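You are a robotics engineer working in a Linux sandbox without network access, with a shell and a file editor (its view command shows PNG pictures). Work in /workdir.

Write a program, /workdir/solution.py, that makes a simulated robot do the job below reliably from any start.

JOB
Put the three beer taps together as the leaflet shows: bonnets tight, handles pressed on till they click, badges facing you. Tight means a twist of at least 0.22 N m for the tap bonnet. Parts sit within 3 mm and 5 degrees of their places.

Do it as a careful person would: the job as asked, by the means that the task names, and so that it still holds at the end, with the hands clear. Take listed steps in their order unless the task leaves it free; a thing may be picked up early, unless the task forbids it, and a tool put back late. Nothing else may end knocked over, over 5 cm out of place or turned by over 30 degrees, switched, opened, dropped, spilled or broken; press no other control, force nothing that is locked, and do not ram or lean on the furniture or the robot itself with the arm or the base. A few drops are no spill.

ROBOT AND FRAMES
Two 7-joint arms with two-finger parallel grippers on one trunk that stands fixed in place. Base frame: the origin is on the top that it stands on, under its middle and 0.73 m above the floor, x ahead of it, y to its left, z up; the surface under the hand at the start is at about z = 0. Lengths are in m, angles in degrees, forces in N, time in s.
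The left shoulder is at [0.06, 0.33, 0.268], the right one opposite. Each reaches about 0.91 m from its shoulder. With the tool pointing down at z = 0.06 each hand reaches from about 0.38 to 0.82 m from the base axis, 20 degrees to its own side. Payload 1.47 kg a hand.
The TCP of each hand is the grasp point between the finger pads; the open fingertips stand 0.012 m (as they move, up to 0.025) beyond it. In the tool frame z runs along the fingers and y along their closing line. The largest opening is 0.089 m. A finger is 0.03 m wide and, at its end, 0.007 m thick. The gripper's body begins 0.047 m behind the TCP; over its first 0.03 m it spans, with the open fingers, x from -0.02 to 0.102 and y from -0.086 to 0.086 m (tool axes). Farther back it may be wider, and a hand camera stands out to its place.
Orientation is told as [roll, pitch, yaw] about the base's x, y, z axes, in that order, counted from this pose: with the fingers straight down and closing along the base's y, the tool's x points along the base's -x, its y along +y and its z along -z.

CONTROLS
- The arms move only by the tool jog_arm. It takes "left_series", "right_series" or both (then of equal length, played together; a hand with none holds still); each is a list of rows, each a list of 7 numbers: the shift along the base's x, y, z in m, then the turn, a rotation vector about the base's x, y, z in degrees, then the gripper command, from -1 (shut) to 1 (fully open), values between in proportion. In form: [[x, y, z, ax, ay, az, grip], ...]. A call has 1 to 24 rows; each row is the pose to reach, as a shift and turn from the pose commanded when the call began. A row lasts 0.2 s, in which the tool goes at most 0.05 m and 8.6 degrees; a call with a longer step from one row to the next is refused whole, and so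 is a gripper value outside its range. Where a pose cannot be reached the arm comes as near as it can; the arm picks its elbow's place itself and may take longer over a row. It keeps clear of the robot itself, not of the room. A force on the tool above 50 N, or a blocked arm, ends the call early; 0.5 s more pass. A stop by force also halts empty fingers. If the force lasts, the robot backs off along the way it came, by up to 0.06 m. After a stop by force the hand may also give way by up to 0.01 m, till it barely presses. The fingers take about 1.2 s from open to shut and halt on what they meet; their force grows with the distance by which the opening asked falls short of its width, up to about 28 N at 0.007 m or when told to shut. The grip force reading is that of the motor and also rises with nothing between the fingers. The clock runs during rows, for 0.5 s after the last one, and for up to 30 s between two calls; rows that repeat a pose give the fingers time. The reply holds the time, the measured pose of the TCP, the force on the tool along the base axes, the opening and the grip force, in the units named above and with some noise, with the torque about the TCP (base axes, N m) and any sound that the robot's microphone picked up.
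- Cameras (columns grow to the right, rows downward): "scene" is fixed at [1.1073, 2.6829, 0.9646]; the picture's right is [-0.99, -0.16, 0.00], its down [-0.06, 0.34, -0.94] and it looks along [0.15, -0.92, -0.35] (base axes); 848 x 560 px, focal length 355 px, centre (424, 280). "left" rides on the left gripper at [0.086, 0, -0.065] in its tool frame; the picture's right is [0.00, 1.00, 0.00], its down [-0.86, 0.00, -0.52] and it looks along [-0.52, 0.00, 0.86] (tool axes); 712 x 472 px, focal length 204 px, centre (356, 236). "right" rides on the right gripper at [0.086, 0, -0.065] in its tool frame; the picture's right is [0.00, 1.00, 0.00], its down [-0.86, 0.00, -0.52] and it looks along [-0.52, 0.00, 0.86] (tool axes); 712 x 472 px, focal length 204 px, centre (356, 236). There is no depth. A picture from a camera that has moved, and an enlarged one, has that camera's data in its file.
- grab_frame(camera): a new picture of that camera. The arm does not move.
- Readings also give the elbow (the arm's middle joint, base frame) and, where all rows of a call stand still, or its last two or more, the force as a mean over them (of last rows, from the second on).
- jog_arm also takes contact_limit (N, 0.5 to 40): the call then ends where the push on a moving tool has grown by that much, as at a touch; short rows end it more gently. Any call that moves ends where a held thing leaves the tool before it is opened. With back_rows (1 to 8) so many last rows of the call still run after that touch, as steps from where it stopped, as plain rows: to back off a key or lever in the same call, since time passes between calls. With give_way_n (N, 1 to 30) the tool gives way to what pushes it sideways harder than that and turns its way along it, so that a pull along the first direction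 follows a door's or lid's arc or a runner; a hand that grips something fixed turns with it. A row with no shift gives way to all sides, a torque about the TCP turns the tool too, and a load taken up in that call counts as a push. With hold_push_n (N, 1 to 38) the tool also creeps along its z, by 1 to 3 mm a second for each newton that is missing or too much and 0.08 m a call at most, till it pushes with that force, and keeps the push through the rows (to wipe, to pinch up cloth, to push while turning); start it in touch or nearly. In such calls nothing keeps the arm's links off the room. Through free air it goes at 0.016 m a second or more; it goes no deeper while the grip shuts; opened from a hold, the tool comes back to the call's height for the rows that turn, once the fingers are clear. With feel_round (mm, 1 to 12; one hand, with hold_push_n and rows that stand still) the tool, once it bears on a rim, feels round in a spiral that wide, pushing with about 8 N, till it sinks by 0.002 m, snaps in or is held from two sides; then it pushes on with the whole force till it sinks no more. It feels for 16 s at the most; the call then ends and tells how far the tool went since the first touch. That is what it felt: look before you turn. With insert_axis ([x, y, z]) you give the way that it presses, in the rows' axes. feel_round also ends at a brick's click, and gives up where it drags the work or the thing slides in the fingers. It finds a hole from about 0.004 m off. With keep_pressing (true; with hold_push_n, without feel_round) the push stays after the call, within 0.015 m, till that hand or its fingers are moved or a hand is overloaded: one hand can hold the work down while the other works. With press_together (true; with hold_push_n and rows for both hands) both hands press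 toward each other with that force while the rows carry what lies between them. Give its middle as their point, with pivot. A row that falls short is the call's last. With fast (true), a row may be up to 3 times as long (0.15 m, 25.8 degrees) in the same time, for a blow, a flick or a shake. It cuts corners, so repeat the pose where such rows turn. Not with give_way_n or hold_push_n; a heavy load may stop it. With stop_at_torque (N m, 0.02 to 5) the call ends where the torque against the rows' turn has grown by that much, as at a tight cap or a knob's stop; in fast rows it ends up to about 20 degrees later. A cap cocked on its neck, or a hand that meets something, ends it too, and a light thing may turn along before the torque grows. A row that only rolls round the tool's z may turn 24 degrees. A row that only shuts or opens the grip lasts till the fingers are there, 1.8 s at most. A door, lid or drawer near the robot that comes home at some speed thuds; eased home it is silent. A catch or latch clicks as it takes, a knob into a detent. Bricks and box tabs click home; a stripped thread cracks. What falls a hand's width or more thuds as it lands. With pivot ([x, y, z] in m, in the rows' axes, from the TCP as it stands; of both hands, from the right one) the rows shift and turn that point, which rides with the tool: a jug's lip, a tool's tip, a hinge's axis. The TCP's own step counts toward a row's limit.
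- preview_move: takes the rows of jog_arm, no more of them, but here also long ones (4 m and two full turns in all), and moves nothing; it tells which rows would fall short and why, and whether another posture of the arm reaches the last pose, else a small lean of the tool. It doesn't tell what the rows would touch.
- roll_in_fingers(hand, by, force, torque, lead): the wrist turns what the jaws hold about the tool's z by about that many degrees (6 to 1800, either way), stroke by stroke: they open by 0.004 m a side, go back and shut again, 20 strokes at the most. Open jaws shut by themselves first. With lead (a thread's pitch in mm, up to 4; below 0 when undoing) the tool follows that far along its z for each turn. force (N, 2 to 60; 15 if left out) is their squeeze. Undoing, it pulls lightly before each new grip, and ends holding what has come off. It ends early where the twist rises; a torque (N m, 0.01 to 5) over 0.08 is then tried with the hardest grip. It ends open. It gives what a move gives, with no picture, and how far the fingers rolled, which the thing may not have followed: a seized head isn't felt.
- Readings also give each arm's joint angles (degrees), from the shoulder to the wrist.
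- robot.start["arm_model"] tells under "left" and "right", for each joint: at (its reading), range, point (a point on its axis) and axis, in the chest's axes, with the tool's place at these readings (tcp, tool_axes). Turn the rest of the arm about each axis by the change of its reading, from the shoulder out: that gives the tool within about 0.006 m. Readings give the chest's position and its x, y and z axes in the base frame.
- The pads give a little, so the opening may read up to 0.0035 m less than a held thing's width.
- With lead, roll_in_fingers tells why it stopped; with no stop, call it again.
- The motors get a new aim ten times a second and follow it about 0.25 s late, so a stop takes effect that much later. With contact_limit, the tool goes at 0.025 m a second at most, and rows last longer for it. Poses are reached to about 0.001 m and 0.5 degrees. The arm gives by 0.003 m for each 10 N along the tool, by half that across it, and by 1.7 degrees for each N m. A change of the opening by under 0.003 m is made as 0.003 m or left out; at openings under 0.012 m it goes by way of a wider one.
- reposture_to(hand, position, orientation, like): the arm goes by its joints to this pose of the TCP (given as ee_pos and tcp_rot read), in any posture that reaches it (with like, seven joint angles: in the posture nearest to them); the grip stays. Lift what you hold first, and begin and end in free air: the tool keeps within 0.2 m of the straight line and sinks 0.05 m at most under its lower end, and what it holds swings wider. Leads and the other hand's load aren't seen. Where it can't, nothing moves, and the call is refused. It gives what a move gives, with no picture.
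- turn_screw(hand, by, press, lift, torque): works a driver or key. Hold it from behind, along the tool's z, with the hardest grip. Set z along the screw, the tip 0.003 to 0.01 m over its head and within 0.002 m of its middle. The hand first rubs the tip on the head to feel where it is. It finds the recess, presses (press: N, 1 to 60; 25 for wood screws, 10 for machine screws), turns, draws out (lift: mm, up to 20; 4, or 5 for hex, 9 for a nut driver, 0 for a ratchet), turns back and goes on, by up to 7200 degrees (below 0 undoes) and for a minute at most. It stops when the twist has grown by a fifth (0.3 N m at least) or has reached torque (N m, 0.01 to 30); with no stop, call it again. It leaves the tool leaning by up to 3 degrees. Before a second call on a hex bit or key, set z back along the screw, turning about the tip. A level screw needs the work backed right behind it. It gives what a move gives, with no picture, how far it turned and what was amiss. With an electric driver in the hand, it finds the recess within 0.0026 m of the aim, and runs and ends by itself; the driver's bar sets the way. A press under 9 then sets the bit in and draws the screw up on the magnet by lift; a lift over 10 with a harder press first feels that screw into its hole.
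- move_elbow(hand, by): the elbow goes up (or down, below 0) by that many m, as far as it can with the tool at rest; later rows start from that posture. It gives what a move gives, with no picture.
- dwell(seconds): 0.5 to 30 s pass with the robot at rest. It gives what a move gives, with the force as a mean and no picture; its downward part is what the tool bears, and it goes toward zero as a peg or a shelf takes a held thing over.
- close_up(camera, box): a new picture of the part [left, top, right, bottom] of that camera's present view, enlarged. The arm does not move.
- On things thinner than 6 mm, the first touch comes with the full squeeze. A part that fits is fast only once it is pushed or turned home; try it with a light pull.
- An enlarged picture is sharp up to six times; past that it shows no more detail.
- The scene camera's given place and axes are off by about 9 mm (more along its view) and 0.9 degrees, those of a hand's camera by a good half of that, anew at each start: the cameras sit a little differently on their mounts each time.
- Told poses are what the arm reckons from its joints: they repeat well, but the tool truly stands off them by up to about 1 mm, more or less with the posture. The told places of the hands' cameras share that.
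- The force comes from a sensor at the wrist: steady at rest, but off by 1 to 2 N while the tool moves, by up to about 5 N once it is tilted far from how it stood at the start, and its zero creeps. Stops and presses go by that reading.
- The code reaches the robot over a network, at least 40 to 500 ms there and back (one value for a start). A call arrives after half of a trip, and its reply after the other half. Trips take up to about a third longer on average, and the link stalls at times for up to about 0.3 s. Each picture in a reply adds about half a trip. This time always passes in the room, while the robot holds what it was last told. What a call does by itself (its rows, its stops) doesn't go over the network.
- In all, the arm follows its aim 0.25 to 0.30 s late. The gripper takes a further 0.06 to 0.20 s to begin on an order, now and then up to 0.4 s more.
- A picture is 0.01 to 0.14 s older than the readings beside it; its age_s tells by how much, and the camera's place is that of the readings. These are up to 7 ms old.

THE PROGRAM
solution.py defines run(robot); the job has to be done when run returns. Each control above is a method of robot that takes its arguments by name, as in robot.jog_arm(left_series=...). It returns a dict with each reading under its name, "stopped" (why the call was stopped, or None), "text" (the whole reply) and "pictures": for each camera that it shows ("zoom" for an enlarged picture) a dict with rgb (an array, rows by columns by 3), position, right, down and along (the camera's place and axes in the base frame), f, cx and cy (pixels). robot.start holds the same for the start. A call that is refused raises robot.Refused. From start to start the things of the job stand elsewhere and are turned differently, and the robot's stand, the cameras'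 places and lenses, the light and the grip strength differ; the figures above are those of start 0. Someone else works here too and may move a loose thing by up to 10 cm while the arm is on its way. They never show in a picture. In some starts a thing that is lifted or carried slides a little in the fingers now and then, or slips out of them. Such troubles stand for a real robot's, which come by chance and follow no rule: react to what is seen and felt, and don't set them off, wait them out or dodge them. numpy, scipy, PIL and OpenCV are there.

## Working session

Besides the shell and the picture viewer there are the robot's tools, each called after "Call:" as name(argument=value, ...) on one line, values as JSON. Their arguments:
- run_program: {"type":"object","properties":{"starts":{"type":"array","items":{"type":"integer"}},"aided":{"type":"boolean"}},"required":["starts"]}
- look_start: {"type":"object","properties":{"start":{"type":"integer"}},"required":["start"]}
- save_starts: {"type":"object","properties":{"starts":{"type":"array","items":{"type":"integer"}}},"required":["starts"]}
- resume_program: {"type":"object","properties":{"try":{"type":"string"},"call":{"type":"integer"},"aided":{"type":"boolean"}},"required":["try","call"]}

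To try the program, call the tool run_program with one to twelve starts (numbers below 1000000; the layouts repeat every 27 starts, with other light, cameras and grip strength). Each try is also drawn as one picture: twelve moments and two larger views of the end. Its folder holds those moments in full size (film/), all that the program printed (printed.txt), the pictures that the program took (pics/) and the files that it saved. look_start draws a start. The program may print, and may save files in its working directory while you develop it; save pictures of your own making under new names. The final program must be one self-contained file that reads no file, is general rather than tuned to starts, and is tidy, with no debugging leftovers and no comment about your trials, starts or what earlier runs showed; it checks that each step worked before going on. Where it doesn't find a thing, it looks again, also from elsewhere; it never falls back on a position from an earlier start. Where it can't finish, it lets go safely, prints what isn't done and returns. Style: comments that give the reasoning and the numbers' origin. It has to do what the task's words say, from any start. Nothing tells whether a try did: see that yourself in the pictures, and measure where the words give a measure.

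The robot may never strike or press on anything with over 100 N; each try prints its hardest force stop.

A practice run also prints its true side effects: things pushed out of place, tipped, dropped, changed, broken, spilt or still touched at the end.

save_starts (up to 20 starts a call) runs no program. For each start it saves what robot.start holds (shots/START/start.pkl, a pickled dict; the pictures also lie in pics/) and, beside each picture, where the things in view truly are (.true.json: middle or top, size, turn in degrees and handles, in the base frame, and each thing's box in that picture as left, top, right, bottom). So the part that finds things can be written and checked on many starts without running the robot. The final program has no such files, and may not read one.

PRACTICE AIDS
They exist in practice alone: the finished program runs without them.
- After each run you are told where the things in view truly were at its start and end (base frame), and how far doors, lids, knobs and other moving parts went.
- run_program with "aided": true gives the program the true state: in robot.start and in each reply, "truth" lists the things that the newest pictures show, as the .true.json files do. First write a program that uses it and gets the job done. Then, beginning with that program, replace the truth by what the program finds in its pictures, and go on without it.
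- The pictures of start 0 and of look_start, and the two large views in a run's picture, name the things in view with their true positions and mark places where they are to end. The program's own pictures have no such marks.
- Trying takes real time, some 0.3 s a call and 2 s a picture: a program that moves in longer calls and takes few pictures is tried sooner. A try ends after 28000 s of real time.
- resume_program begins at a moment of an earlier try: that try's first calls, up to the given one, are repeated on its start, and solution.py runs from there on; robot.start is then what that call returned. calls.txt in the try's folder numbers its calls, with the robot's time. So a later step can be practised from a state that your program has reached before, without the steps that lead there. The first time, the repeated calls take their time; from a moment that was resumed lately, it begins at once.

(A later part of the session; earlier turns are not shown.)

```bash
cd /workdir/dev/src; cat 2_vision.py
```

```text
# ------------------------------------------------------------------------------------------------
# Measuring in pictures
# ------------------------------------------------------------------------------------------------

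class Shot:
    """One picture of the hand camera, with the camera's pose corrected for its mount.

    fingers holds the corners of boxes round the fingers, whose part of the picture is left out.
    """

    def __init__(self, picture, mount, fingers=()):
        self.rgb = np.ascontiguousarray(picture['rgb'])
        # The square root evens out the contrast of edges in light and in shade.
        self.soft = cv2.GaussianBlur(16 * np.sqrt(self.rgb.astype(np.float32) + 4), (0, 0), 0.7)
        self.f = picture['f']
        # The told centre counts from the first pixel's corner, OpenCV from its middle.
        self.centre = np.array([picture['cx'], picture['cy']]) - 0.5
        self.size = np.array(self.rgb.shape[1::-1])
        axes = np.array([picture['right'], picture['down'], picture['along']], float).T
        self.told = Pose(picture['position'], Rotation.from_matrix(axes).as_matrix())
        self.fingers = fingers
        self.correct(mount)

    def correct(self, mount):
        self.camera = self.told @ mount
        self.hidden = self.covered(self.fingers)

    def covered(self, things):
        """A mask of the pixels that these things, each a cloud of points, take up."""
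        mask = np.zeros(self.rgb.shape[:2], np.uint8)
        for points in things:
            outline = np.clip(self.pixels(points), -2e4, 2e4).astype(np.int32)
            cv2.fillConvexPoly(mask, cv2.convexHull(outline), 1)
        return mask

    def pixels(self, points):
        inner = self.camera.inner(points)
        return self.centre + self.f * inner[..., :2] / np.maximum(inner[..., 2:], 1e-3)

    def rays(self, pixels):
        flat = (np.asarray(pixels, float) - self.centre) / self.f
        return unit(np.concatenate([flat, np.ones_like(flat[..., :1])], -1)) @ self.camera.axes.T

    def scale(self, points):
        """Pixels to the metre at these points."""
        return self.f / np.linalg.norm(points - self.camera.place, axis=-1)

    def shows(self, pixels, margin=3):
        inside = ((pixels > margin) & (pixels < self.size - 1 - margin)).all(axis=-1)
        return inside & (self.sample(self.hidden, pixels) == 0)

    def edges(self, shape, pose):
        """A shape's edges in view: the points on it, their pixels and the edges' directions."""
        points, tangents = shape.edges(pose.inner(self.camera.place))
        pixels = self.pixels(pose.outer(points))
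        return points, pixels, unit(self.pixels(pose.outer(points + 1e-4 * tangents)) - pixels)

    @staticmethod
    def sample(image, pixels):
        pixels = np.atleast_2d(pixels).astype(np.float32)
        if pixels.ndim == 2:
            return Shot.sample(image, pixels[None])[0]
        return cv2.remap(image, pixels[..., 0], pixels[..., 1], cv2.INTER_LINEAR,
                         borderMode=cv2.BORDER_REPLICATE)


def find_mount(shots):
    """The camera's true pose in its told frame.

    The camera sits some 5 mm and half a degree off its told place, far more than the parts' fits
    allow. The right correction is the one with which the rays to a mark seen in two pictures meet.
    """
    sift = cv2.SIFT_create(3000, contrastThreshold=0.015, enable_precise_upscale=True)
    marks = []
    for shot in shots:
        keys, looks = sift.detectAndCompute(cv2.cvtColor(shot.rgb, cv2.COLOR_RGB2GRAY), None)
        flat = (np.array([key.pt for key in keys]) - shot.centre) / shot.f
        marks.append((unit(np.c_[flat, np.ones(len(flat))]), looks))
    pairs = []
    for i, j in itertools.combinations(range(len(shots)), 2):
        if norm(shots[i].told.place - shots[j].told.place) > 0.03:
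            for best, second in cv2.BFMatcher().knnMatch(marks[i][1], marks[j][1], k=2):
                if best.distance < 0.72 * second.distance:  # the usual test for a unique match
                    pairs.append([i, j, *marks[i][0][best.queryIdx], *marks[j][0][best.trainIdx]])
    pairs = np.array(pairs)
    # The fingers ride with the camera, so their marks stay put in the picture and tell nothing.
    pairs = pairs[np.linalg.norm(pairs[:, 2:5] - pairs[:, 5:8], axis=1) > 0.02]
    first, second = pairs[:, :2].astype(int).T
    told_axes = np.array([shot.told.axes for shot in shots])
    told_eyes = np.array([shot.told.place for shot in shots])
    focal = np.array([shot.f for shot in shots])
    to_pixels = np.sqrt(2) / np.hypot(1 / focal[first], 1 / focal[second])

    def misses(x):
        """By how many pixels the rays pass each other, for a shift in mm and a turn."""
        axes, eyes = told_axes @ turn(x[3:]), told_eyes + told_axes @ x[:3] / 1000
        a = np.einsum('nij,nj->ni', axes[first], pairs[:, 2:5])
        b = np.einsum('nij,nj->ni', axes[second], pairs[:, 5:8])
        base = unit(eyes[second] - eyes[first])
        spread = (np.cross(base, a) ** 2 + np.cross(base, b) ** 2).sum(axis=1)
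        return to_pixels * (np.cross(a, b) * base).sum(axis=1) / np.sqrt(spread)

    def fitted(x):
        for scale in (2, 1, 0.5):
            x = least_squares(misses, x, loss='cauchy', f_scale=scale, max_nfev=30).x
        return x

    # False matches make local minima, so the fit starts from 6 mm to either side as well.
    x = min(map(fitted, np.vstack([np.zeros(6), 6 * np.eye(3, 6), -6 * np.eye(3, 6)])),
            key=lambda x: np.log1p(np.minimum(misses(x) ** 2, 9)).sum())
    return Pose(x[:3] / 1000, turn(x[3:]))


def grain(image, faint):
    """Each pixel's edge as cosine and sine of twice its normal's angle, so that light to dark
    and dark to light count alike. Slopes well under faint count for little, all others as 1."""
    down, right = cv2.Sobel(image, -1, 0, 1) / 8, cv2.Sobel(image, -1, 1, 0) / 8
    dd, rr, dr = (down * down).sum(-1), (right * right).sum(-1), (down * right).sum(-1)
    return np.dstack([dd - rr, 2 * dr]) / (dd + rr + faint ** 2)[..., None]


def ring_scores(shots, grid, radii):
    """For each point of a level grid, how well circles of these radii about it show."""
    step = grid[1, 0, 0] - grid[0, 0, 0]
    reach = int(max(radii) / step) + 2
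    x, y = np.mgrid[-reach:reach + 1, -reach:reach + 1]
    weight = sum(np.exp(-((np.hypot(x, y) - r / step) / 0.9) ** 2) / np.sqrt(r) for r in radii)
    weight, angle = weight / weight.sum(), 2 * np.arctan2(y, x)
    total, count = 0.0, 0.0
    for shot in shots:
        pixels = shot.pixels(grid)
        edges = grain(cv2.GaussianBlur(shot.sample(shot.soft, pixels), (0, 0), 0.6), 6)
        score = (cv2.filter2D(edges[..., 0], -1, weight * np.cos(angle))
                 + cv2.filter2D(edges[..., 1], -1, weight * np.sin(angle)))
        # A view counts in full once it has more than a pixel for each millimetre.
        vote = shot.shows(pixels, 10) * np.minimum(1, shot.scale(grid) / 1200) ** 2
        total, count = total + vote * score, count + vote
    return total / (count + 0.2)


def peaks(grid, scores, apart, most):
    """The best points of a grid with their scores, no two nearer than apart."""
    scores, found = scores.copy(), []
    for _ in range(most):
        at = np.unravel_index(scores.argmax(), scores.shape)
        found.append((grid[at], float(scores[at])))
        scores[np.linalg.norm(grid - grid[at], axis=-1) < apart] = -np.inf
    return found


def nearest_edges(shot, pixels, along, span):
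    """Look across each expected edge for the real one: its pixels, normals, and if it is there."""
    normals = along[:, ::-1] * [-1, 1]
    offsets = np.arange(-np.ceil(span) - 1, np.ceil(span) + 1.1, 0.5)
    across = pixels[:, None] + offsets[:, None] * normals[:, None]
    profile = sum(shot.sample(shot.soft, across + k * along[:, None]) for k in (-1, 0, 1)) / 3
    slope = np.linalg.norm(profile[:, 2:] - profile[:, :-2], axis=2)
    left, mid, right = slope[:, :-2], slope[:, 1:-1], slope[:, 2:]
    offsets = offsets[2:-2]
    # Of the slope's crests the strong and near one wins; a parabola places it between samples.
    merit = np.sqrt(mid) * np.exp(-0.5 * (offsets / span) ** 2) * (mid >= left) * (mid > right)
    best = np.arange(len(merit)), merit.argmax(axis=1)
    bend = np.minimum(left[best] - 2 * mid[best] + right[best], -1e-6)
    offset = offsets[best[1]] + 0.25 * (left[best] - right[best]) / bend
    # A slope of 4 levels a pixel stands out from the cameras' grain.
    return pixels + offset[:, None] * normals, normals, merit[best] > np.sqrt(4)


def fit_edges(shots, shape, posed, spread, reaches):
    """Fit a shape to the edges in the pictures; gives its pose and the share of edges that fit.

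    posed makes a pose from some numbers, and spread tells how far from 0 each is likely to lie.
    Edges are looked for within each of the reaches in turn, so the fit goes from coarse to fine.
    """
    spread = np.array(spread, float)
    x, support = np.zeros(len(spread)), 0.0
    for reach in reaches:
        pose, found, total = posed(x * spread), [], 0
        for shot in shots:
            points, pixels, along = shot.edges(shape, pose)
            span = max(1.5, reach * shot.scale(pose.place))
            edge, normals, there = nearest_edges(shot, pixels, along, span)
            shown = shot.shows(pixels, 6)
            good = shown & there
            total += shown.sum()
            found.append((shot, points[good], edge[good], normals[good], span / 4))

        def misses(x):
            pose = posed(x * spread)
            return np.concatenate([((shot.pixels(pose.outer(points)) - edge) * normals).sum(1) / fit
                                   for shot, points, edge, normals, fit in found])

        def softened(x):
            """Far misses are other edges, so their pull fades (a Cauchy loss)."""
            miss = misses(x)
            return np.r_[np.sign(miss) * np.sqrt(np.log1p(miss ** 2)), x]

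        x = least_squares(softened, x, max_nfev=12).x
        support = (abs(misses(x)) < 1.5).sum() / max(total, 1)
    return posed(x * spread), float(support)
```

```bash
cd /workdir/dev/src; cat 3_find.py
```

```text
# ------------------------------------------------------------------------------------------------
# Finding the font and the parts that stand ready
# ------------------------------------------------------------------------------------------------

# Middle hue and half width in degrees, and the saturation from which the colour counts. They are
# the parts' own colours, widened for the cameras' colour cast.
HUES = {'teal': (170, 30, 0.2), 'orange': (24, 17, 0.36), 'purple': (292, 30, 0.25),
        'red': (4, 11, 0.5), 'brass': (39, 12, 0.48)}

# Parts known by their ring-shaped top: its colour and the radius of its hole.
RINGS = {'seal': ('red', 0.005), 'collar': ('brass', 0.005), 'bonnet': ('grey', 0.0053)}

# Least score of a likely place, and least share of the edges, for a part to count as found. A
# real part shows 45 % of its edges and more (the rest mirror or melt into what is behind them).
LEAST_SCORE = {'piston': 0.12, 'seal': 0.2, 'collar': 0.2, 'bonnet': 0.3, 'handle': 0.2,
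               'badge': 0.2}
LEAST_SUPPORT = 0.38

# How far to look for edges, step by step, when a place is known roughly and when it is known well.
ROUGH = 0.004, 0.002, 0.0012, 0.0007
FINE = 0.0015, 0.001, 0.0007


def tint(rgb, colour):
    """How much of this colour each pixel has, from 0 to 1."""
    hsv = cv2.cvtColor(rgb.reshape(1, -1, 3).astype(np.float32) / 255, cv2.COLOR_RGB2HSV)
    hue, saturation, value = np.moveaxis(hsv.reshape(rgb.shape), -1, 0)
    if colour == 'grey':
        return np.clip((0.35 - saturation) / 0.1, 0, 1)
    middle, width, least = HUES[colour]
    off = abs(wrapped(hue - middle)) / width
    # The brown counter has the hue of orange, so orange must be vivid as well.
    vivid = saturation * value / (0.4 if colour == 'orange' else 0.12)
    return (np.clip(3 * (1 - off), 0, 1) * np.clip((saturation - least) / 0.12, 0, 1)
            * np.clip(vivid, 0, 1) ** 2)


def filled(shots, colour, points):
    """How surely each point lies inside a thing of this colour: all views must agree."""
    total, count = 0.0, 0.0
    for shot in shots:
        pixels = shot.pixels(points)
        shown = shot.shows(pixels)
        total = total + shown * np.log(0.1 + 0.9 * tint(shot.sample(shot.rgb, pixels), colour))
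        count = count + shown
    return (count >= 2) * np.maximum(np.exp(total / np.maximum(count, 1)) - 0.1, 0) / 0.9


def contrast(image, inside, around):
    """Mean of an image under one mask less its mean under another, at every point."""
    kernel = inside / inside.sum() - around / around.sum()
    return cv2.filter2D(image.astype(np.float32), -1, kernel)


def standing(shots, kind, colour, middle, half, floor):
    """Likely poses of upright parts of a kind on a level surface, with their scores."""
    shape = SHAPES[kind]
    if kind in RINGS:
        colour, hole = RINGS[kind]
        grid = level_grid(middle, half, floor + shape.height, 0.001)
        face = circle((hole + shape.radius) / 2, 0, 16)[0]
        tops = peaks(grid, ring_scores(shots, grid, (hole, shape.radius)), 0.02, 10)
        return [(Pose(top - shape.height * UP),
                 score * np.sqrt(filled(shots, colour, top + face).mean())) for top, score in tops]
    if kind == 'piston':
        # The end of the stem, right above the shoulder of the body.
        grid = level_grid(middle, half, floor, 0.001)
        scores = (ring_scores(shots, grid + shape.height * UP, (0.0035,))
                  + ring_scores(shots, grid + 0.0295 * UP, (shape.radius,))) / 2
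        return [(Pose(foot), score) for foot, score in peaks(grid, scores, 0.01, 12)]
    # A handle and a badge share their colour. Cut level at the badge's middle and near the top,
    # the one is a disc and the other a bar, each with nothing round it.
    grid = level_grid(middle, half, floor, 0.002)
    x, y = np.mgrid[-24:25, -24:25] * 0.002
    waist, top = (filled(shots, colour, grid + z * UP) for z in (0.049, 0.074))
    if kind == 'handle':
        r = np.hypot(x, y)
        scores = (contrast(waist, r < 0.009, (r > 0.016) & (r < 0.028))
                  + contrast(top, r < 0.011, (r > 0.014) & (r < 0.022))) / 2
        return [(Pose(foot), score) for foot, score in peaks(grid, scores, 0.05, 2)]
    found = []
    for yaw in range(-90, 90, 4):
        axes = turn(yaw * UP)
        deep, wide = (abs(x * axes[0, k] + y * axes[1, k]) for k in (0, 1))
        scores = 0.0
        for cut, half_width in ((waist, 0.028), (top, 0.015)):
            near = (deep < 0.014) & (wide < half_width + 0.012)
            apart = (deep > 0.007) | (wide > half_width + 0.003)
            scores = scores + contrast(cut, (deep < 0.004) & (wide < half_width), near & apart) / 2
        found += [(Pose(foot, axes), score) for foot, score in peaks(grid, scores, 0.05, 2)]
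    found.sort(key=lambda f: -f[1])
    return found[:1] + [f for f in found if norm(f[0].place - found[0][0].place) > 0.05][:1]


def refined(shots, kind, pose, reaches=ROUGH):
    """An upright thing's pose fitted to its edges, and the share of them that is there."""
    return fit_edges(shots, SHAPES[kind],
                     lambda x: Pose(pose.place + x[:3], turn(x[3] * UP) @ pose.axes),
                     [0.003, 0.003, 0.003, 4], reaches)


def find_parts(shots, kind, colour, middle, half, floors):
    """The upright parts of a kind in an area: one of each colour, else up to three."""
    found = []
    for floor in floors:
        for pose, score in standing(shots, kind, colour, middle, half, floor):
            if score > LEAST_SCORE[kind]:
                pose, support = refined(shots, kind, pose, ROUGH if colour else FINE)
                if support > LEAST_SUPPORT and abs(pose.place[2] - floor) < 0.005:
                    found.append((support * score, pose))
    parts = []
    for _, pose in sorted(found, key=lambda f: -f[0]):
        if all(norm(pose.place - part.pose.place) > 0.012 for part in parts):
            parts.append(Part(kind, colour, pose))
    return parts[:1 if colour else 3]


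def find_font(shots, middle, half):
    """The font's pose, from three rims in a row with sockets behind them, or None."""
    grid = level_grid(middle, half, RIM, 0.001)
    rings = peaks(grid, ring_scores(shots, grid, (0.0137, 0.0084)), 0.03, 6)
    options = []
    for left, centre, right in itertools.permutations([p for p, s in rings if s > 0.25], 3):
        if abs(norm(right - left) - 2 * PITCH) < 0.004 and norm(left + right - 2 * centre) < 0.005:
            across = unit(right - left)
            font = Pose((left + centre + right) / 3 - RIM * UP,
                        np.c_[np.cross(across, UP), across, UP])
            sockets = [font @ Pose([-SOCKET_BACK, y, SOCKET_TOP]) for y in (-PITCH, 0, PITCH)]
            options.append((sum(refined(shots, 'socket', s, FINE)[1] for s in sockets), font))
    return max(options, key=lambda o: o[0])[1] if options else None


def read_colours(shot, font):
    """The taps' colours from left to right as the leaflet's drawings show them, or None."""
    # The leaflet lies in shade, so ink is judged against the paper and at an even brightness.
    soft = cv2.GaussianBlur(shot.rgb.astype(np.float32), (0, 0), 0.8)
    height, width = soft.shape[:2]
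    ink = soft / np.percentile(soft[height // 3:, width // 4:-width // 4], 70, axis=(0, 1))
    light = ink.max(axis=2)
    even = 200 * ink / (light[..., None] + 0.05)
    blobs = {}
    for colour in COLOURS:
        mask = (tint(even, colour) > 0.5) & (light > 0.12)
        _, _, stats, centres = cv2.connectedComponentsWithStats(mask.astype(np.uint8))
        blobs[colour] = [(c, area) for c, area in zip(centres, stats[:, 4]) if 15 < area < 4000]
    left, right = shot.pixels(font.outer([[-0.15, -0.1, 0.05], [-0.15, 0.1, 0.05]]))
    votes = {}
    # A drawing of the taps has three blobs of like size, evenly spaced in a row behind the font.
    for order in itertools.permutations(COLOURS):
        for trio in itertools.product(*(blobs[colour] for colour in order)):
            (a, b, c), areas = zip(*trio)
            span = norm(c - a)
            if (max(areas) < 2 * min(areas) and span < 12 * np.sqrt(min(areas))
                    and (c - a) @ unit(right - left) > 0.8 * span
                    and norm(a + c - 2 * b) < 0.2 * span and (shot.rays(b) @ font.axes)[0] < 0):
                votes[order] = votes.get(order, 0) + min(areas)
    return max(votes, key=votes.get) if votes else None


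def printed(shot, pose):
    """Whether the face of a badge on its x side bears the print.

    The print has a thin white ring near the rim, over 20 grey levels lighter than the ground on
    either side of it; the back is plain to within the picture's grain.
    """
    rings = [circle(r, 0.004, 60)[0][:, [2, 0, 1]] + SHAPES['badge'].middle * UP
             for r in np.arange(0.023, 0.0286, 0.0003)]
    pixels = shot.pixels(pose.outer(rings))
    light = shot.sample(shot.rgb, pixels).min(axis=2).astype(float)
    light = light[:, shot.shows(pixels).all(axis=0)]
    ridge = light[4:-4] - np.maximum(light[:-8], light[8:])
    print('   print', light.shape[1], light.shape[1] and np.median(ridge.max(axis=0)))  #dbg
    return light.shape[1] >= 15 and np.median(ridge.max(axis=0)) > 8


# ------------------------------------------------------------------------------------------------
# Finding a part that has fallen or been moved
# ------------------------------------------------------------------------------------------------

def changes(before, after, grid, known):
    """How much each point of a level grid differs between two rounds of the same views.

    known holds clouds of points round things that are known to have come or gone. Shadows and
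    reflections change in some views only, so the median over the views is taken.
    """
    cuts = []
    for old, new in zip(before, after):
        # Each is laid on the grid by its own pose, as the arm repeats a pose to half a degree only.
        then, now = old.pixels(grid), new.pixels(grid)
        change = np.linalg.norm(old.sample(old.soft, then) - new.sample(new.soft, now), axis=2)
        explained = cv2.dilate(new.covered(known), np.ones((5, 5), np.uint8))
        counts = old.shows(then) & new.shows(now) & (new.sample(explained, now) == 0)
        # Averaged over about the size of the smallest part.
        total, share = (cv2.GaussianBlur(a.astype(np.float32), (0, 0), 2.5)
                        for a in (change * counts, counts))
        cuts.append(np.ma.array(total / np.maximum(share, 0.5), mask=share < 0.3))
    cuts = np.ma.array(cuts)
    return np.ma.median(cuts, axis=0).filled(0) * (cuts.count(axis=0) >= 2)


def flat_edges(shots, grid):
    """Where the counter shows an edge from above: of a board, a peg, the tray, or its own."""
    cuts = []
    for shot in shots:
        pixels = shot.pixels(grid)
        cuts.append(np.ma.array(shot.sample(shot.soft, pixels),
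                                mask=np.dstack([~shot.shows(pixels)] * 3)))
    # The median wipes out what is tall, which shows at another place in each view.
    plan = cv2.GaussianBlur(np.ma.median(np.ma.array(cuts), axis=0).filled(0), (0, 0), 1)
    # The wood's grain stays under 15 levels from cell to cell; a board's edge has 40 and more.
    steps = cv2.morphologyEx(plan, cv2.MORPH_GRADIENT, np.ones((3, 3)))
    return np.linalg.norm(steps, axis=2) > 25


def resting_poses(kind):
    """The ways a part can rest, each with its middle above the origin and touching z = 0."""
    shape = SHAPES[kind]
    options = [np.eye(3)] + [turn([180, 0, 0])] * (kind == 'bonnet')
    # A seal and a collar are the same both ways up. The end of a long part moves far with its
    # heading, so that is tried in finer steps.
    headings = range(0, 180 if kind in ('seal', 'collar') else 360, 6 if shape.height > 0.03 else 12)
    # On its side a handle rests on its foot and on its thick end, 3 degrees off level.
    options += [turn(h * UP) @ turn([0, 87 if kind == 'handle' else 90, 0]) for h in headings]
    return [Pose(-axes[:, 2] * shape.height / 2 * [1, 1, 0] - (shape.skin @ axes[2]).min() * UP,
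                 axes) for axes in options]


def find_fallen(shots, kind, spot):
    """The pose of a part that rests in any way near a spot, and the share of its edges there."""
    shape = SHAPES['whole badge' if kind == 'badge' else kind]
    grid = level_grid(spot, [0.014 + 0.3 * shape.height] * 2, 0, 0.002).reshape(-1, 3)
    # Edges are smeared over 1 mm so that none is missed between the points of the grid.
    fields = [cv2.GaussianBlur(grain(shot.soft, 2), (0, 0), 0.001 * shot.scale(spot))
              for shot in shots]
    likely = []
    for rest, floor in itertools.product(resting_poses(kind), (0, BOARD, TRAY)):
        pose, total, count = rest.shifted(floor * UP), 0.0, 0
        for shot, field in zip(shots, fields):
            points, _, along = (a[::3] for a in shot.edges(shape, pose.shifted(spot * [1, 1, 0])))
            wanted = np.c_[along[:, 0] ** 2 - along[:, 1] ** 2, -2 * along[:, 0] * along[:, 1]]
            seen = shot.sample(field, shot.pixels(grid[:, None] + pose.outer(points)))
            total, count = total + np.einsum('gpk,pk->g', seen, wanted), count + len(points)
        # Dividing by the root favours neither poses with few edges in view nor those with many.
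        likely.append((total.max() / np.sqrt(count), pose.shifted(grid[total.argmax()])))
    found = []
    for _, pose in sorted(likely, key=lambda option: -option[0])[:10]:
        middle = pose.outer(shape.height / 2 * UP)

        def posed(x):
            swing = turn(x[3:])
            return Pose(middle + x[:3] + swing @ (pose.place - middle), swing @ pose.axes)

        # It may lean on an edge, so the tilt is free. The bonnet's flutes are 1 mm deep.
        pose, support = fit_edges(shots, shape, posed, [0.004] * 3 + [12] * 3,
                                  (0.004, 0.003, 0.002, 0.0013, 0.001))
        count = sum(len(shot.edges(shape, pose)[0]) for shot in shots)
        found.append((support * count ** 0.25, support, pose))
    print('   fallen', [('%.2f' % m, '%.2f' % s, int(p.tilt()), int(heading(p.axes[:, 2]))) for m, s, p in sorted(found, key=lambda f: -f[0])])  #dbg
    _, support, pose = max(found, key=lambda f: f[0])
    return pose, support
```

```bash
cd /workdir/dev/src; cat 4_hand.py
```

```text
# ------------------------------------------------------------------------------------------------
# The arm. The font and all parts are within the left arm's reach, so it works alone.
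# ------------------------------------------------------------------------------------------------

SHOULDER = np.array([0.06, 0.33, 0.268])
UPPER_ARM, FOREARM = 0.298, 0.351
FULL_OPENING = 0.0889
FINGERS_DOWN = np.diag([-1.0, 1.0, -1.0])


class Trouble(Exception):
    """A step did not work; it may be tried again."""


class Blocked(Exception):
    """The arm itself met something; going on would only lean on it again."""


class Stance(Pose):
    """A pose of the tool: turned by yaw, with the wrist leant to the camera's side by lean.

    The fingers always close along a level line. yaw is not wrapped, since the wrist cannot turn
    all the way round.
    """

    def __init__(self, place, yaw, lean=0.0):
        super().__init__(place, turn(yaw * UP) @ turn([0, -lean, 0]) @ FINGERS_DOWN)
        self.yaw, self.lean = float(yaw), float(lean)

    def shifted(self, shift):
        return Stance(self.place + shift, self.yaw, self.lean)

    def backed(self, distance):
        """The stance drawn back along the fingers."""
        return self.shifted(-distance * self.axes[:, 2])

    def path_to(self, goal, step, degrees):
        swing = np.hypot(goal.yaw - self.yaw, goal.lean - self.lean)
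        count = int(np.ceil(max(norm(goal.place - self.place) / step, swing / degrees, 1e-6)))
        start, end = ([*s.place, s.yaw, s.lean] for s in (self, goal))
        return [Stance(v[:3], *v[3:]) for v in np.linspace(start, end, count + 1)[1:]]


def outward(place):
    """The yaw at which the camera is on the side away from the shoulder: mid-range for joint 7."""
    return heading(place - SHOULDER) - 180


def comfortable(stance):
    """Whether the arm holds this stance clear of the wall and with its wrist well in range.

    The arm keeps clear of itself only, and a wall and a window sill are close behind it. So its
    posture is worked out here, with the elbow straight above the line from shoulder to wrist.
    """
    tool = stance.axes[:, 2]
    flange = stance.place - 0.247 * tool - SHOULDER
    if np.hypot(flange[0], flange[1]) < 0.17:
        return False
    forearm = unit(flange * [1, 1, 0])
    for _ in range(5):
        # The wrist's centre is 0.076 m off the tool's axis toward the forearm, hence the rounds.
        offset = unit(forearm - tool * (forearm @ tool))
        wrist = flange - 0.076 * offset
        reach, out = norm(wrist), unit(wrist * [1, 1, 0])
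        if not 0.13 < reach < 0.63:
            return False
        rise = np.arcsin(wrist[2] / reach) + np.arccos(
            (UPPER_ARM ** 2 + reach ** 2 - FOREARM ** 2) / (2 * UPPER_ARM * reach))
        elbow = UPPER_ARM * (np.cos(rise) * out + np.sin(rise) * UP)
        # The forearm's axis points 12.75 degrees below the line from elbow to wrist.
        slope = np.arctan2((wrist - elbow)[2], (wrist - elbow) @ out) - np.radians(12.75)
        forearm = np.cos(slope) * out + np.sin(slope) * UP
    roll = np.degrees(np.arctan2(tool[1] * out[0] - tool[0] * out[1],
                                 tool @ (np.sin(slope) * out - np.cos(slope) * UP)))
    bend = np.degrees(np.arccos(forearm @ tool))
    twist = heading(offset @ stance.axes)
    # The elbow and its housing, 0.11 m to its side, stay 0.06 m and more from the wall at
    # x = -0.24. Swung far to the right, the shoulder's housing would turn toward the sill.
    elbow_x = SHOULDER[0] + elbow[0]
    clear = elbow_x > -0.095 and elbow_x - 0.11 * out[1] > -0.18 and heading(out) > -35
    # With the wrist nearly straight, its joints spin for a small move of the tool.
    return (clear and bend > 15 and abs(roll) < 115 and abs(twist) < 158
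            and abs(stance.yaw - outward(flange + SHOULDER)) < 158)


def fingertip(opening):
    """How far the fingertips stand beyond the TCP: they swing on links 0.055 m long."""
    return np.sqrt(0.055 ** 2 - (opening / 2 - 0.009) ** 2) - 0.03


@functools.cache
def hand_boxes(opening):
    """Boxes (low corner, high corner) round the hand in the tool frame: three for each finger,
    then the links, the gripper's body, the wrist and the camera."""
    tip, half = fingertip(opening), opening / 2
    finger = [((-0.015, half, tip - 0.012), (0.015, half + 0.008, tip)),
              ((-0.015, half, tip - 0.047), (0.015, half + 0.014, tip - 0.012)),
              ((-0.012, half, tip - 0.058), (0.012, half + 0.025, tip - 0.04))]
    other = [((a[0], -b[1], a[2]), (b[0], -a[1], b[2])) for a, b in finger]
    links = 0.056 + 0.35 * opening
    return np.array(finger + other + [
        ((-0.012, -links, -0.08), (0.012, links, max(tip - 0.07, -0.047) - 0.003)),
        ((-0.02, -0.052, -0.077), (0.02, 0.052, -0.047)),
        ((-0.055, -0.055, -0.25), (0.045, 0.055, -0.077)),
        ((0.04, -0.018, -0.12), (0.11, 0.018, -0.056))])


def corners(box):
    return np.array(list(itertools.product(*zip(*box))))


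def gap(points, boxes):
    """The least distance of any of the points from any of the boxes."""
    boxes = np.asarray(boxes, float)
    outside = np.maximum(boxes[:, None, 0] - points, points - boxes[:, None, 1])
    return float(np.sqrt((np.maximum(outside, 0) ** 2).sum(axis=2).min(initial=1.0)))


class Hand:
    """The left arm with its gripper and camera.

    pose is what the arm reads, stance what it is meant to hold, and aim the pose from which the
    robot counts the next rows.
    """

    def __init__(self, robot):
        self.robot = robot
        self.take(robot.start)
        self.stance = Stance(self.pose.place, wrapped(robot.start['left_tcp_rot'][2], -135))
        self.aim = self.pose
        self.opening = self.width
        self.holds = 0.0  # the width of what is carried
        self.clicks = 0
        self.zero = self.force
        self.mount = Pose(np.zeros(3))
        first = Shot(robot.start['pictures']['left'], self.mount)
        self.camera = self.pose.inverse() @ first.told
        self.f, self.size = first.f, first.size

    def call(self, control, **arguments):
        try:
            return getattr(self.robot, control)(**arguments)
        except self.robot.Refused as refusal:
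            raise Trouble(f'{control} was refused: {refusal}') from None

    def take(self, reply):
        self.reply = reply
        axes = Rotation.from_euler('xyz', reply['left_tcp_rot'], degrees=True).as_matrix()
        self.pose = Pose(reply['left_ee_pos'], axes @ FINGERS_DOWN)
        self.force = np.array(reply['left_force'])
        self.twist = reply['left_moment'][2]
        self.width = reply['left_width']

    def rows(self, stances):
        grip = np.clip(2 * self.opening / FULL_OPENING - 1, -1, 1)
        return [np.r_[s.place - self.aim.place, turn_between(self.aim.axes, s.axes), grip].tolist()
                for s in stances]

    def lost_hold(self):
        # The pads give by up to 0.0035 m.
        return self.width < self.holds - 0.004

    def jog(self, stances, **options):
        """Go through these stances; gives why the move was stopped, or None."""
        self.take(self.call('jog_arm', left_series=self.rows(stances), **options))
        stopped = self.reply['stopped']
        self.clicks += 'snap' in self.reply['text'] or 'click' in self.reply['text']
        if stopped:
            near = min([self.stance] + stances,
                       key=lambda s: norm(turn_between(s.axes, self.pose.axes)))
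            yaw = near.yaw + turn_between(near.axes, self.pose.axes)[2]
            self.stance, self.aim = Stance(self.pose.place, yaw, near.lean), self.pose
        else:
            self.stance = self.aim = stances[-1]
        if 'on something outside' in (stopped or ''):
            raise Blocked(stopped)
        if self.lost_hold():
            raise Trouble('the part left the fingers')
        return stopped

    def move(self, goal, step=0.035, **options):
        """Go straight to a stance; gives why the move was stopped, or None."""
        # Steps stay under a row's 0.05 m and 8.6 degrees; the last row repeats to come to rest.
        path = self.stance.path_to(goal, step, 7.5)
        for k in range(0, len(path), 20):
            rows = path[k:k + 20]
            stopped = self.jog(rows + rows[-1:], **options)
            if stopped:
                return stopped
        return None

    def go(self, goal, step=0.035):
        """Go straight to a stance through free air."""
        for _ in range(2):
            stopped = self.move(goal, step)
            if stopped:
                raise Trouble(f'the arm was stopped: {stopped}')
            if norm(self.pose.place - goal.place) < 0.004:
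                # In free air what is left is the arm's own error; half is made up next time.
                self.aim = Pose((self.aim.place + self.pose.place) / 2,
                                turn(turn_between(goal.axes, self.pose.axes) / 2) @ goal.axes)
                return
            self.stance, self.aim = Stance(self.pose.place, goal.yaw, goal.lean), self.pose
        raise Trouble('the arm fell short of its goal')

    def settle(self, goal):
        """Go to a stance to within 0.3 mm sideways, about the play in the parts' fits."""
        for _ in range(4):
            self.go(goal)
            if norm((self.pose.place - goal.place) * [1, 1, 0.4]) < 0.0003:
                return

    def tare(self):
        """Count the push from here: the sensor's zero creeps and changes with the lean."""
        self.zero = self.force

    def push(self):
        return self.force - self.zero

    def press(self, lowest, most, home=-1.0):
        """Push straight down till the TCP is at the height lowest, the push reaches most, a click
        is heard, or the tool sinks no further once it is under the height home.

        Sideways it gives way to the push, so that a part is led by its guide and does not jam.
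        """
        # The tool is pushed aside by 0.15 mm for each newton; along its axis, with the pads, 0.45.
        axis, clicks = self.pose.place + 0.00015 * self.push(), self.clicks
        for _ in range(40):
            push, height = self.push(), self.pose.place[2]
            if push[2] > most or height < lowest or self.clicks > clicks:
                return
            step = min(0.003, 0.00045 * (most - push[2]) + 0.0005)
            side = (0.6 * (axis - self.pose.place) + 0.0002 * push) * [1, 1, 0]
            stopped = self.jog([self.stance.shifted(side - step * UP)])
            if stopped or (height < home and height - self.pose.place[2] < 0.3 * step):
                return

    def ease_off(self):
        """Take the spring out of the arm, so that it does not jump when the fingers open."""
        self.jog([Stance(self.pose.place, self.stance.yaw, self.stance.lean)] * 2)

    def feel_round(self, millimetres):
        """Spiral on a rim till the held part sinks in."""
        start = self.stance
        if not self.jog([start], hold_push_n=8, feel_round=millimetres, insert_axis=[0, 0, -1]):
            # Without a stop the arm stays sprung: it aims 0.6 mm a newton beyond where it reads.
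            self.stance = Stance(self.pose.place, start.yaw, start.lean)
            self.aim = self.stance.shifted(-0.0006 * self.push())

    def untwist(self):
        """Undo the drift of joints 1 and 3 against each other, which turns the upper arm's
        housings toward the wall. Small steps keep the tool where it is."""
        for _ in range(4):
            joints = np.array(self.reply['left_joint angles'])
            if abs(joints[2]) < 18:
                return
            like = joints + np.clip(joints[2], -22, 22) * np.array([1, 0, -1, 0, 0, 0, 0])
            self.aim = self.pose
            self.take(self.call('reposture_to', hand='left', position=self.reply['left_ee_pos'],
                                orientation=self.reply['left_tcp_rot'], like=like.tolist()))

    def reaches(self, stances):
        return 'fall short' not in self.call('preview_move', left_series=self.rows(stances))['text']

    def grip(self, opening):
        self.opening, self.holds = opening, 0.0
        self.jog([self.stance] * 2)

    def park_other(self):
        """Draw the right hand back to its own side, at its height, out of the left wrist's way."""
        shift = -0.15 - self.reply['right_ee_pos'][1]
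        if shift < -0.01:
            rows = [[0, float(y), 0, 0, 0, 0, 1] for y in np.linspace(0, shift, 12)]
            self.take(self.call('jog_arm', right_series=rows))

    def look(self, at=None, extent=None):
        """A picture; if a point is given, enlarged to what lies within extent of it."""
        if at is None:
            picture = self.call('grab_frame', camera='left')['pictures']['left']
        else:
            inner = (self.pose @ self.camera @ self.mount).inner(at)
            zoom = np.clip(self.size[1] / 2 * norm(inner) / (self.f * extent), 1.2, 6)
            half = self.size / 2 / zoom
            middle = np.clip(self.size / 2 + self.f * inner[:2] / inner[2], half, self.size - half)
            box = [int(round(v)) for v in (*(middle - half), *(middle + half))]
            picture = self.call('close_up', camera='left', box=box)['pictures']['zoom']
        fingers = [self.pose.outer(corners(box)) for box in hand_boxes(self.width)[:6]]
        return Shot(picture, self.mount, fingers)
```

```bash
cd /workdir/dev/src; cat 5_space.py 6_plan.py
```

```text
# ------------------------------------------------------------------------------------------------
# Keeping clear
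# ------------------------------------------------------------------------------------------------

def font_surface(font):
    """Points on the taps, sockets, bar and tray, and on the leaflet that leans back behind them."""
    points = []
    for y in (-PITCH, 0, PITCH):
        points += [circle(0.014, z, 10)[0] + [0, y, 0] for z in np.linspace(0.04, RIM, 6)]
        points.append(level_grid((-SOCKET_BACK, y), (0.008, 0.016), SOCKET_TOP, 0.008))
        points.append(level_grid((-0.035, y), (0.02, 0.008), 0.095, 0.008))
    points += [level_grid((-SOCKET_BACK, 0), (0.018, 0.126), z, 0.012) for z in (0.05, 0.075, 0.1)]
    points.append(level_grid((-0.025, 0), (0.07, 0.14), BOARD, 0.01))
    points.append(level_grid((0.01, 0), (0.02, 0.12), TRAY, 0.01))
    points += [level_grid((-0.1 - 0.7 * z, 0.04), (0, 0.26), z, 0.02)
               for z in np.arange(0, 0.28, 0.015)]
    return font.outer(np.vstack([p.reshape(-1, 3) for p in points]))


def stand_surface(part):
    """Points on top of what a part stands in or on: a ring, the rack's rails, a peg or nothing."""
    points = {'piston': circle(0.011, 0.008, 10)[0],
              'badge': level_grid((0, 0), (0.01, 0.04), 0.012, 0.01).reshape(-1, 3),
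              'bonnet': np.zeros((0, 3))}.get(part.kind, circle(0.003, 0.012, 4)[0])
    return part.pose.outer(points)


class Space:
    """What stands on the counter, and the ways of the hand round it."""

    MARGIN = 0.012  # in passing: the error of the models and of a hand that cuts a corner

    def __init__(self, hand):
        self.hand = hand
        self.fixed = np.zeros((0, 3))
        self.loose, self.mounted = [], []
        self.held = None

    def obstacles(self, but=None):
        parts = [part for part in self.loose + self.mounted if part is not but]
        return np.vstack([self.fixed] + [part.surface() for part in parts])

    @staticmethod
    def clearance(stance, points, opening, held=None):
        """How near the hand, with what it holds, comes to the points or to the counter."""
        boxes = hand_boxes(opening)
        near = stance.inner(points[np.linalg.norm(points - stance.place, axis=1) < 0.28])
        # The counter is flat and known, so it may come 3 mm nearer than anything else.
        ends = np.vstack([corners(boxes[k]) for k in (0, -2, -1)])
        clear = min(gap(near, boxes), stance.outer(ends)[:, 2].min() + 0.003)
        if held:
            box = held.shape.box()
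            clear = min(clear, gap(held.pose.inner(near), [box]),
                        (stance @ held.pose).outer(corners(box))[:, 2].min())
        return clear

    def room(self, stance, points):
        return self.clearance(stance, points, self.hand.width, self.held)

    def free(self, stance, points, margin=MARGIN):
        return comfortable(stance) and self.room(stance, points) >= margin

    def travel(self, goal):
        """Take the hand to a stance by the shortest of some ways that keep clear."""
        points, start = self.obstacles(), self.hand.stance

        def open_way(a, b, margin):
            return all(self.free(s, points, margin) for s in a.path_to(b, 0.012, 6))

        def exits(end):
            """Stances above and beside an end, and a test of the way between one and the end."""
            # An end that is close to things may be left in any way that comes no closer.
            margin = min(self.MARGIN, 0.8 * self.room(end, points))
            asides = [np.zeros(3)] + [turn((outward(end.place) + swing) * UP) @ [-out, 0, 0]
                                      for out in (-0.06, 0.06, 0.12) for swing in (-40, 0, 40)]
            found = [end.shifted(aside + rise * UP)
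                     for rise in (0, 0.03, 0.06, 0.1, 0.15, 0.2) for aside in asides]
            return [end] + found[1:], functools.cache(
                lambda s: s is end or open_way(end, s, margin))

        (firsts, may_leave), (lasts, may_arrive) = exits(start), exits(goal)
        ways = [(start, first, last, goal) for first in firsts for last in lasts]
        ways.sort(key=lambda way: sum(norm(a.place - b.place) for a, b in zip(way, way[1:])))
        for _, first, last, _ in ways:
            if may_leave(first) and may_arrive(last) and open_way(first, last, self.MARGIN):
                for stance in dict.fromkeys((first, last, goal)):
                    if stance is not start:
                        if self.free(self.hand.stance, points):
                            self.hand.untwist()
                        self.hand.go(stance)
                return
        raise Trouble('no clear way was found')

    def viewpoint(self, target, yaw, lean=0, distance=0.19, side=0.0, unhidden=False):
        """A free stance, near the one asked for, that sees the target above the fingertips.

        With unhidden, nothing known may stand in the line of sight.
        """
        points = self.obstacles()
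        options = itertools.product((0, 0.03, 0.06, 0.1, 0.15), range(-40, 41, 5),
                                    range(-60, 61, 20))
        # 0.03 m further away costs as much as 18 degrees off the direction asked for.
        for further, more, swing in sorted(options, key=lambda o: np.abs(o) @ [600, 1, 1]):
            # 8 degrees above the camera's axis the fingers are just out of the way.
            sight = (distance + further) * np.array([-0.39, 0, 0.92]) + [0, side, 0]
            axes = Stance(target, yaw + swing, lean + more).axes
            stance = Stance(target - axes @ (self.hand.camera.place + sight), yaw + swing,
                            lean + more)
            if -30 <= stance.lean <= 45 and self.free(stance, points, self.MARGIN + 0.003):
                ray = np.linspace(target - axes @ sight, target - 0.04 * axes @ unit(sight), 16)
                if not unhidden or np.linalg.norm(points - ray[:, None], axis=2).min() > 0.012:
                    return stance
        raise Trouble('no place to look from was found')

    def stereo(self, target, extent, yaw, lean=0, distance=0.19):
        """Two enlarged pictures of what lies within extent of a point, 0.07 m apart."""
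        side = -np.copysign(0.07, (self.hand.pose.place - target) @ Stance(target, yaw).axes[:, 1])
        shots = []
        for offset in (side, 0):
            self.travel(self.viewpoint(target, yaw, lean, distance, offset))
            shots.append(self.hand.look(target, extent))
        return shots

    def look_round(self, target, extent):
        """Enlarged pictures of a point from up to four sides, aslant to show ends and flanks."""
        shots = []
        for swing in (90, 30, -30, -90):
            with contextlib.suppress(Trouble):
                self.travel(self.viewpoint(target, outward(target) + swing, 20, unhidden=True))
                shots.append(self.hand.look(target, extent))
        return shots


# ------------------------------------------------------------------------------------------------
# Where to take hold
# ------------------------------------------------------------------------------------------------

# For each kind of part, in the leaflet's order: its width in the fingers, their opening before
# they close, the fingertips' height above its foot, and its foot's height above the tap's rim
# when it is home. Long parts are held above what goes into the tap; short ones as low as can be.
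Fit = collections.namedtuple('Fit', 'width opening grip_height seat')
FITS = {
    'piston': Fit(0.0087, 0.03, 0.043, -0.03),
    'seal': Fit(0.0213, 0.036, 0.0, 0.0),
    'bonnet': Fit(0.035, 0.05, 0.0, -0.0085),
    'collar': Fit(0.02, 0.034, 0.0, 0.0125),
    'handle': Fit(0.0244, 0.042, 0.043, 0.0255),
    'badge': Fit(0.008, 0.024, 0.06, -0.0055),
}
FLOOR_GAP = 0.0022  # under the fingertips: the error of the arm and of a part's measured height

# Near the counter the hand can lean this far before its body or its camera comes down on it.
# That is a quarter turn in all.
LEAN_BACK, LEAN_FORWARD = -55, 35

# The stretch of its axis, as heights above its foot, by which a fallen part is taken: where it is
# thickest, since the fingers cannot get under a thin place.
THICK_PART = {'piston': (0.002, 0.028), 'handle': (0.05, 0.078), 'badge': (0.045, 0.053)}


def upright_lean(held):
    """The lean of the hand at which a part with this pose in the tool stands upright."""
    return float(np.degrees(np.arctan2(-held.axes[0, 2], -held.axes[2, 2])))


def standing_grasps(space, part):
    """The stances that take an upright part with room to spare, the best first."""
    fit, foot = FITS[part.kind], part.pose.place
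    points = space.obstacles(but=part)
    if part.kind == 'badge':
        # By its faces, with the print on the tool's y side.
        yaws = [wrapped(heading(part.pose.axes[:, 0]) - 90, outward(foot))]
    else:
        yaws = outward(foot) + np.arange(-90, 91, 15)
    rated = []
    for yaw, lean in itertools.product(yaws, range(-10, 41, 5)):
        axes, slope = Stance(foot, yaw, lean).axes, np.radians(abs(lean))
        # A leaning fingertip takes the part nearer its lower corner, which stays off the board.
        along = 0.0075 * np.clip(lean / 15, -1, 1)
        height = max(fit.grip_height, FLOOR_GAP + (0.015 - abs(along)) * np.sin(slope))
        grasp = Stance(foot + height * UP - axes @ [along, 0, fingertip(fit.width)], yaw, lean)
        way = [grasp, grasp.backed(0.02), grasp.backed(0.04), grasp.shifted(0.03 * UP)]
        if all(map(comfortable, way)):
            clear = min(space.clearance(stance, points, fit.opening) for stance in way)
            if clear > 0.002:
                # 2 mm more room is worth 10 degrees of lean, or 60 of yaw away from the taps' yaw.
                rated.append((abs(lean) / 10 + abs(yaw - outward(foot) + 20) / 60
                              - min(clear, space.MARGIN) / 0.002, grasp))
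    return [grasp for _, grasp in sorted(rated, key=lambda option: option[0])]


def deepest_grasp(part, yaw, lean, next_lean, floor_gap):
    """The stance that gets most of the pads on a fallen part, and how much that is.

    The fingertips stay off the floor, and as far as they can also off the floor on which the part
    is to be set down at next_lean.
    """
    low, high = THICK_PART.get(part.kind, (0, part.shape.height))
    stretch = part.pose.outer(np.linspace(low, high, 15)[:, None] * UP)
    frame = Stance(stretch.mean(axis=0), yaw, lean)
    stretch, skin = frame.inner(stretch), frame.inner(part.surface())
    x, z = np.mgrid[-15:16, -6:22].reshape(2, -1, 1) / 1000  # the fingertip's middle, to choose

    def spare(lean):
        up = Stance(UP, 0, lean).axes[2]
        return (x * up[0] + z * up[2] - 0.015 * abs(up[0]) - (skin @ up).min())[:, 0]

    # The pad is 0.03 m wide and as long; a point counts in full from 4 mm inside its edge.
    inside = np.minimum(0.015 - abs(stretch[:, 0] - x), 0.015 - abs(stretch[:, 2] - z + 0.015))
    hold = np.clip(inside / 0.004, 0, 1).mean(axis=1) * (high - low)
    merit = hold - 0.6 * np.maximum(FLOOR_GAP - spare(next_lean), 0) - 0.01 * abs(x[:, 0])
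    best = np.where(spare(lean) > floor_gap, merit, -1).argmax()
    tcp = [x[best, 0], 0, z[best, 0] - fingertip(2 * part.shape.radius)]
    return Stance(frame.outer(tcp), yaw, lean), hold[best]


def turning_grasps(space, part, low_edges):
    """Ways to bring a fallen part nearer to upright, the best first.

    Each is a grasp, the lean at which to set the part down, and the quarter turns still needed
    then. As the hand's lean spans a quarter turn, every grasp has a lean at which the part rests.
    """
    middle, width = part.middle(), 2 * part.shape.radius
    if 8 < part.pose.tilt() < 172:
        yaws = wrapped(heading(part.pose.axes[:, 2]) + np.array([0, 180]), outward(middle))
    else:
        yaws = outward(middle) + np.arange(-135, 136, 15)
    points = np.vstack([space.obstacles(but=part), low_edges])
    rated = []
    for yaw, lean in itertools.product(yaws, range(LEAN_BACK, LEAN_FORWARD + 1, 15)):
        upright = upright_lean(Stance(middle, yaw, lean).inverse() @ part.pose)
        quarters = min((0, 1, -1, 2), key=lambda q: abs(wrapped(upright - 90 * q + 10)) + 4 * abs(q))
        next_lean = np.clip(wrapped(upright - 90 * quarters), LEAN_BACK, LEAN_FORWARD)
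        # Beside a board the fingertips may have to stay above it.
        for floor_gap in (FLOOR_GAP, FLOOR_GAP + BOARD):
            grasp, hold = deepest_grasp(part, yaw, lean, next_lean, floor_gap)
            way = [grasp, grasp.backed(0.02), grasp.backed(0.045), grasp.shifted(0.012 * UP)]
            if hold > 0.002 and all(map(comfortable, way)):
                clear = min(space.clearance(grasp, points, width),
                            *(space.clearance(s, points, width + 0.014) for s in way))
                if clear > 0.0015:
                    # A round saved outweighs 4 mm of room, 7 mm of hold or 60 degrees of lean.
                    rated.append((2 * abs(quarters) - min(clear, 0.006) / 0.002
                                  - min(hold, 0.012) / 0.0035 + abs(lean) / 60
                                  + abs(yaw - outward(middle)) / 180, (grasp, next_lean, quarters)))
    return [way for _, way in sorted(rated, key=lambda option: option[0])]


def turning_place(space, spots, leans, opening):
    """A spot and a yaw at which the hand can work right on the counter at all these leans."""
    points = space.obstacles()
    for spot in spots:
        for swing in sorted(range(-135, 136, 15), key=lambda s: abs(abs(s) - 90 * (len(leans) > 1))):
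            # 0.03 m is the TCP's height when a leaning fingertip nearly touches the counter.
            stances = [Stance(spot + 0.03 * UP, outward(spot) + swing, lean) for lean in leans]
            way = [s for at in stances for s in (at, at.backed(0.045), at.shifted(0.05 * UP))]
            if all(comfortable(s) and space.clearance(s, points, opening) > 0.004 for s in way):
                return spot, outward(spot) + swing
    raise Trouble('there is no free place to set the part down')
```

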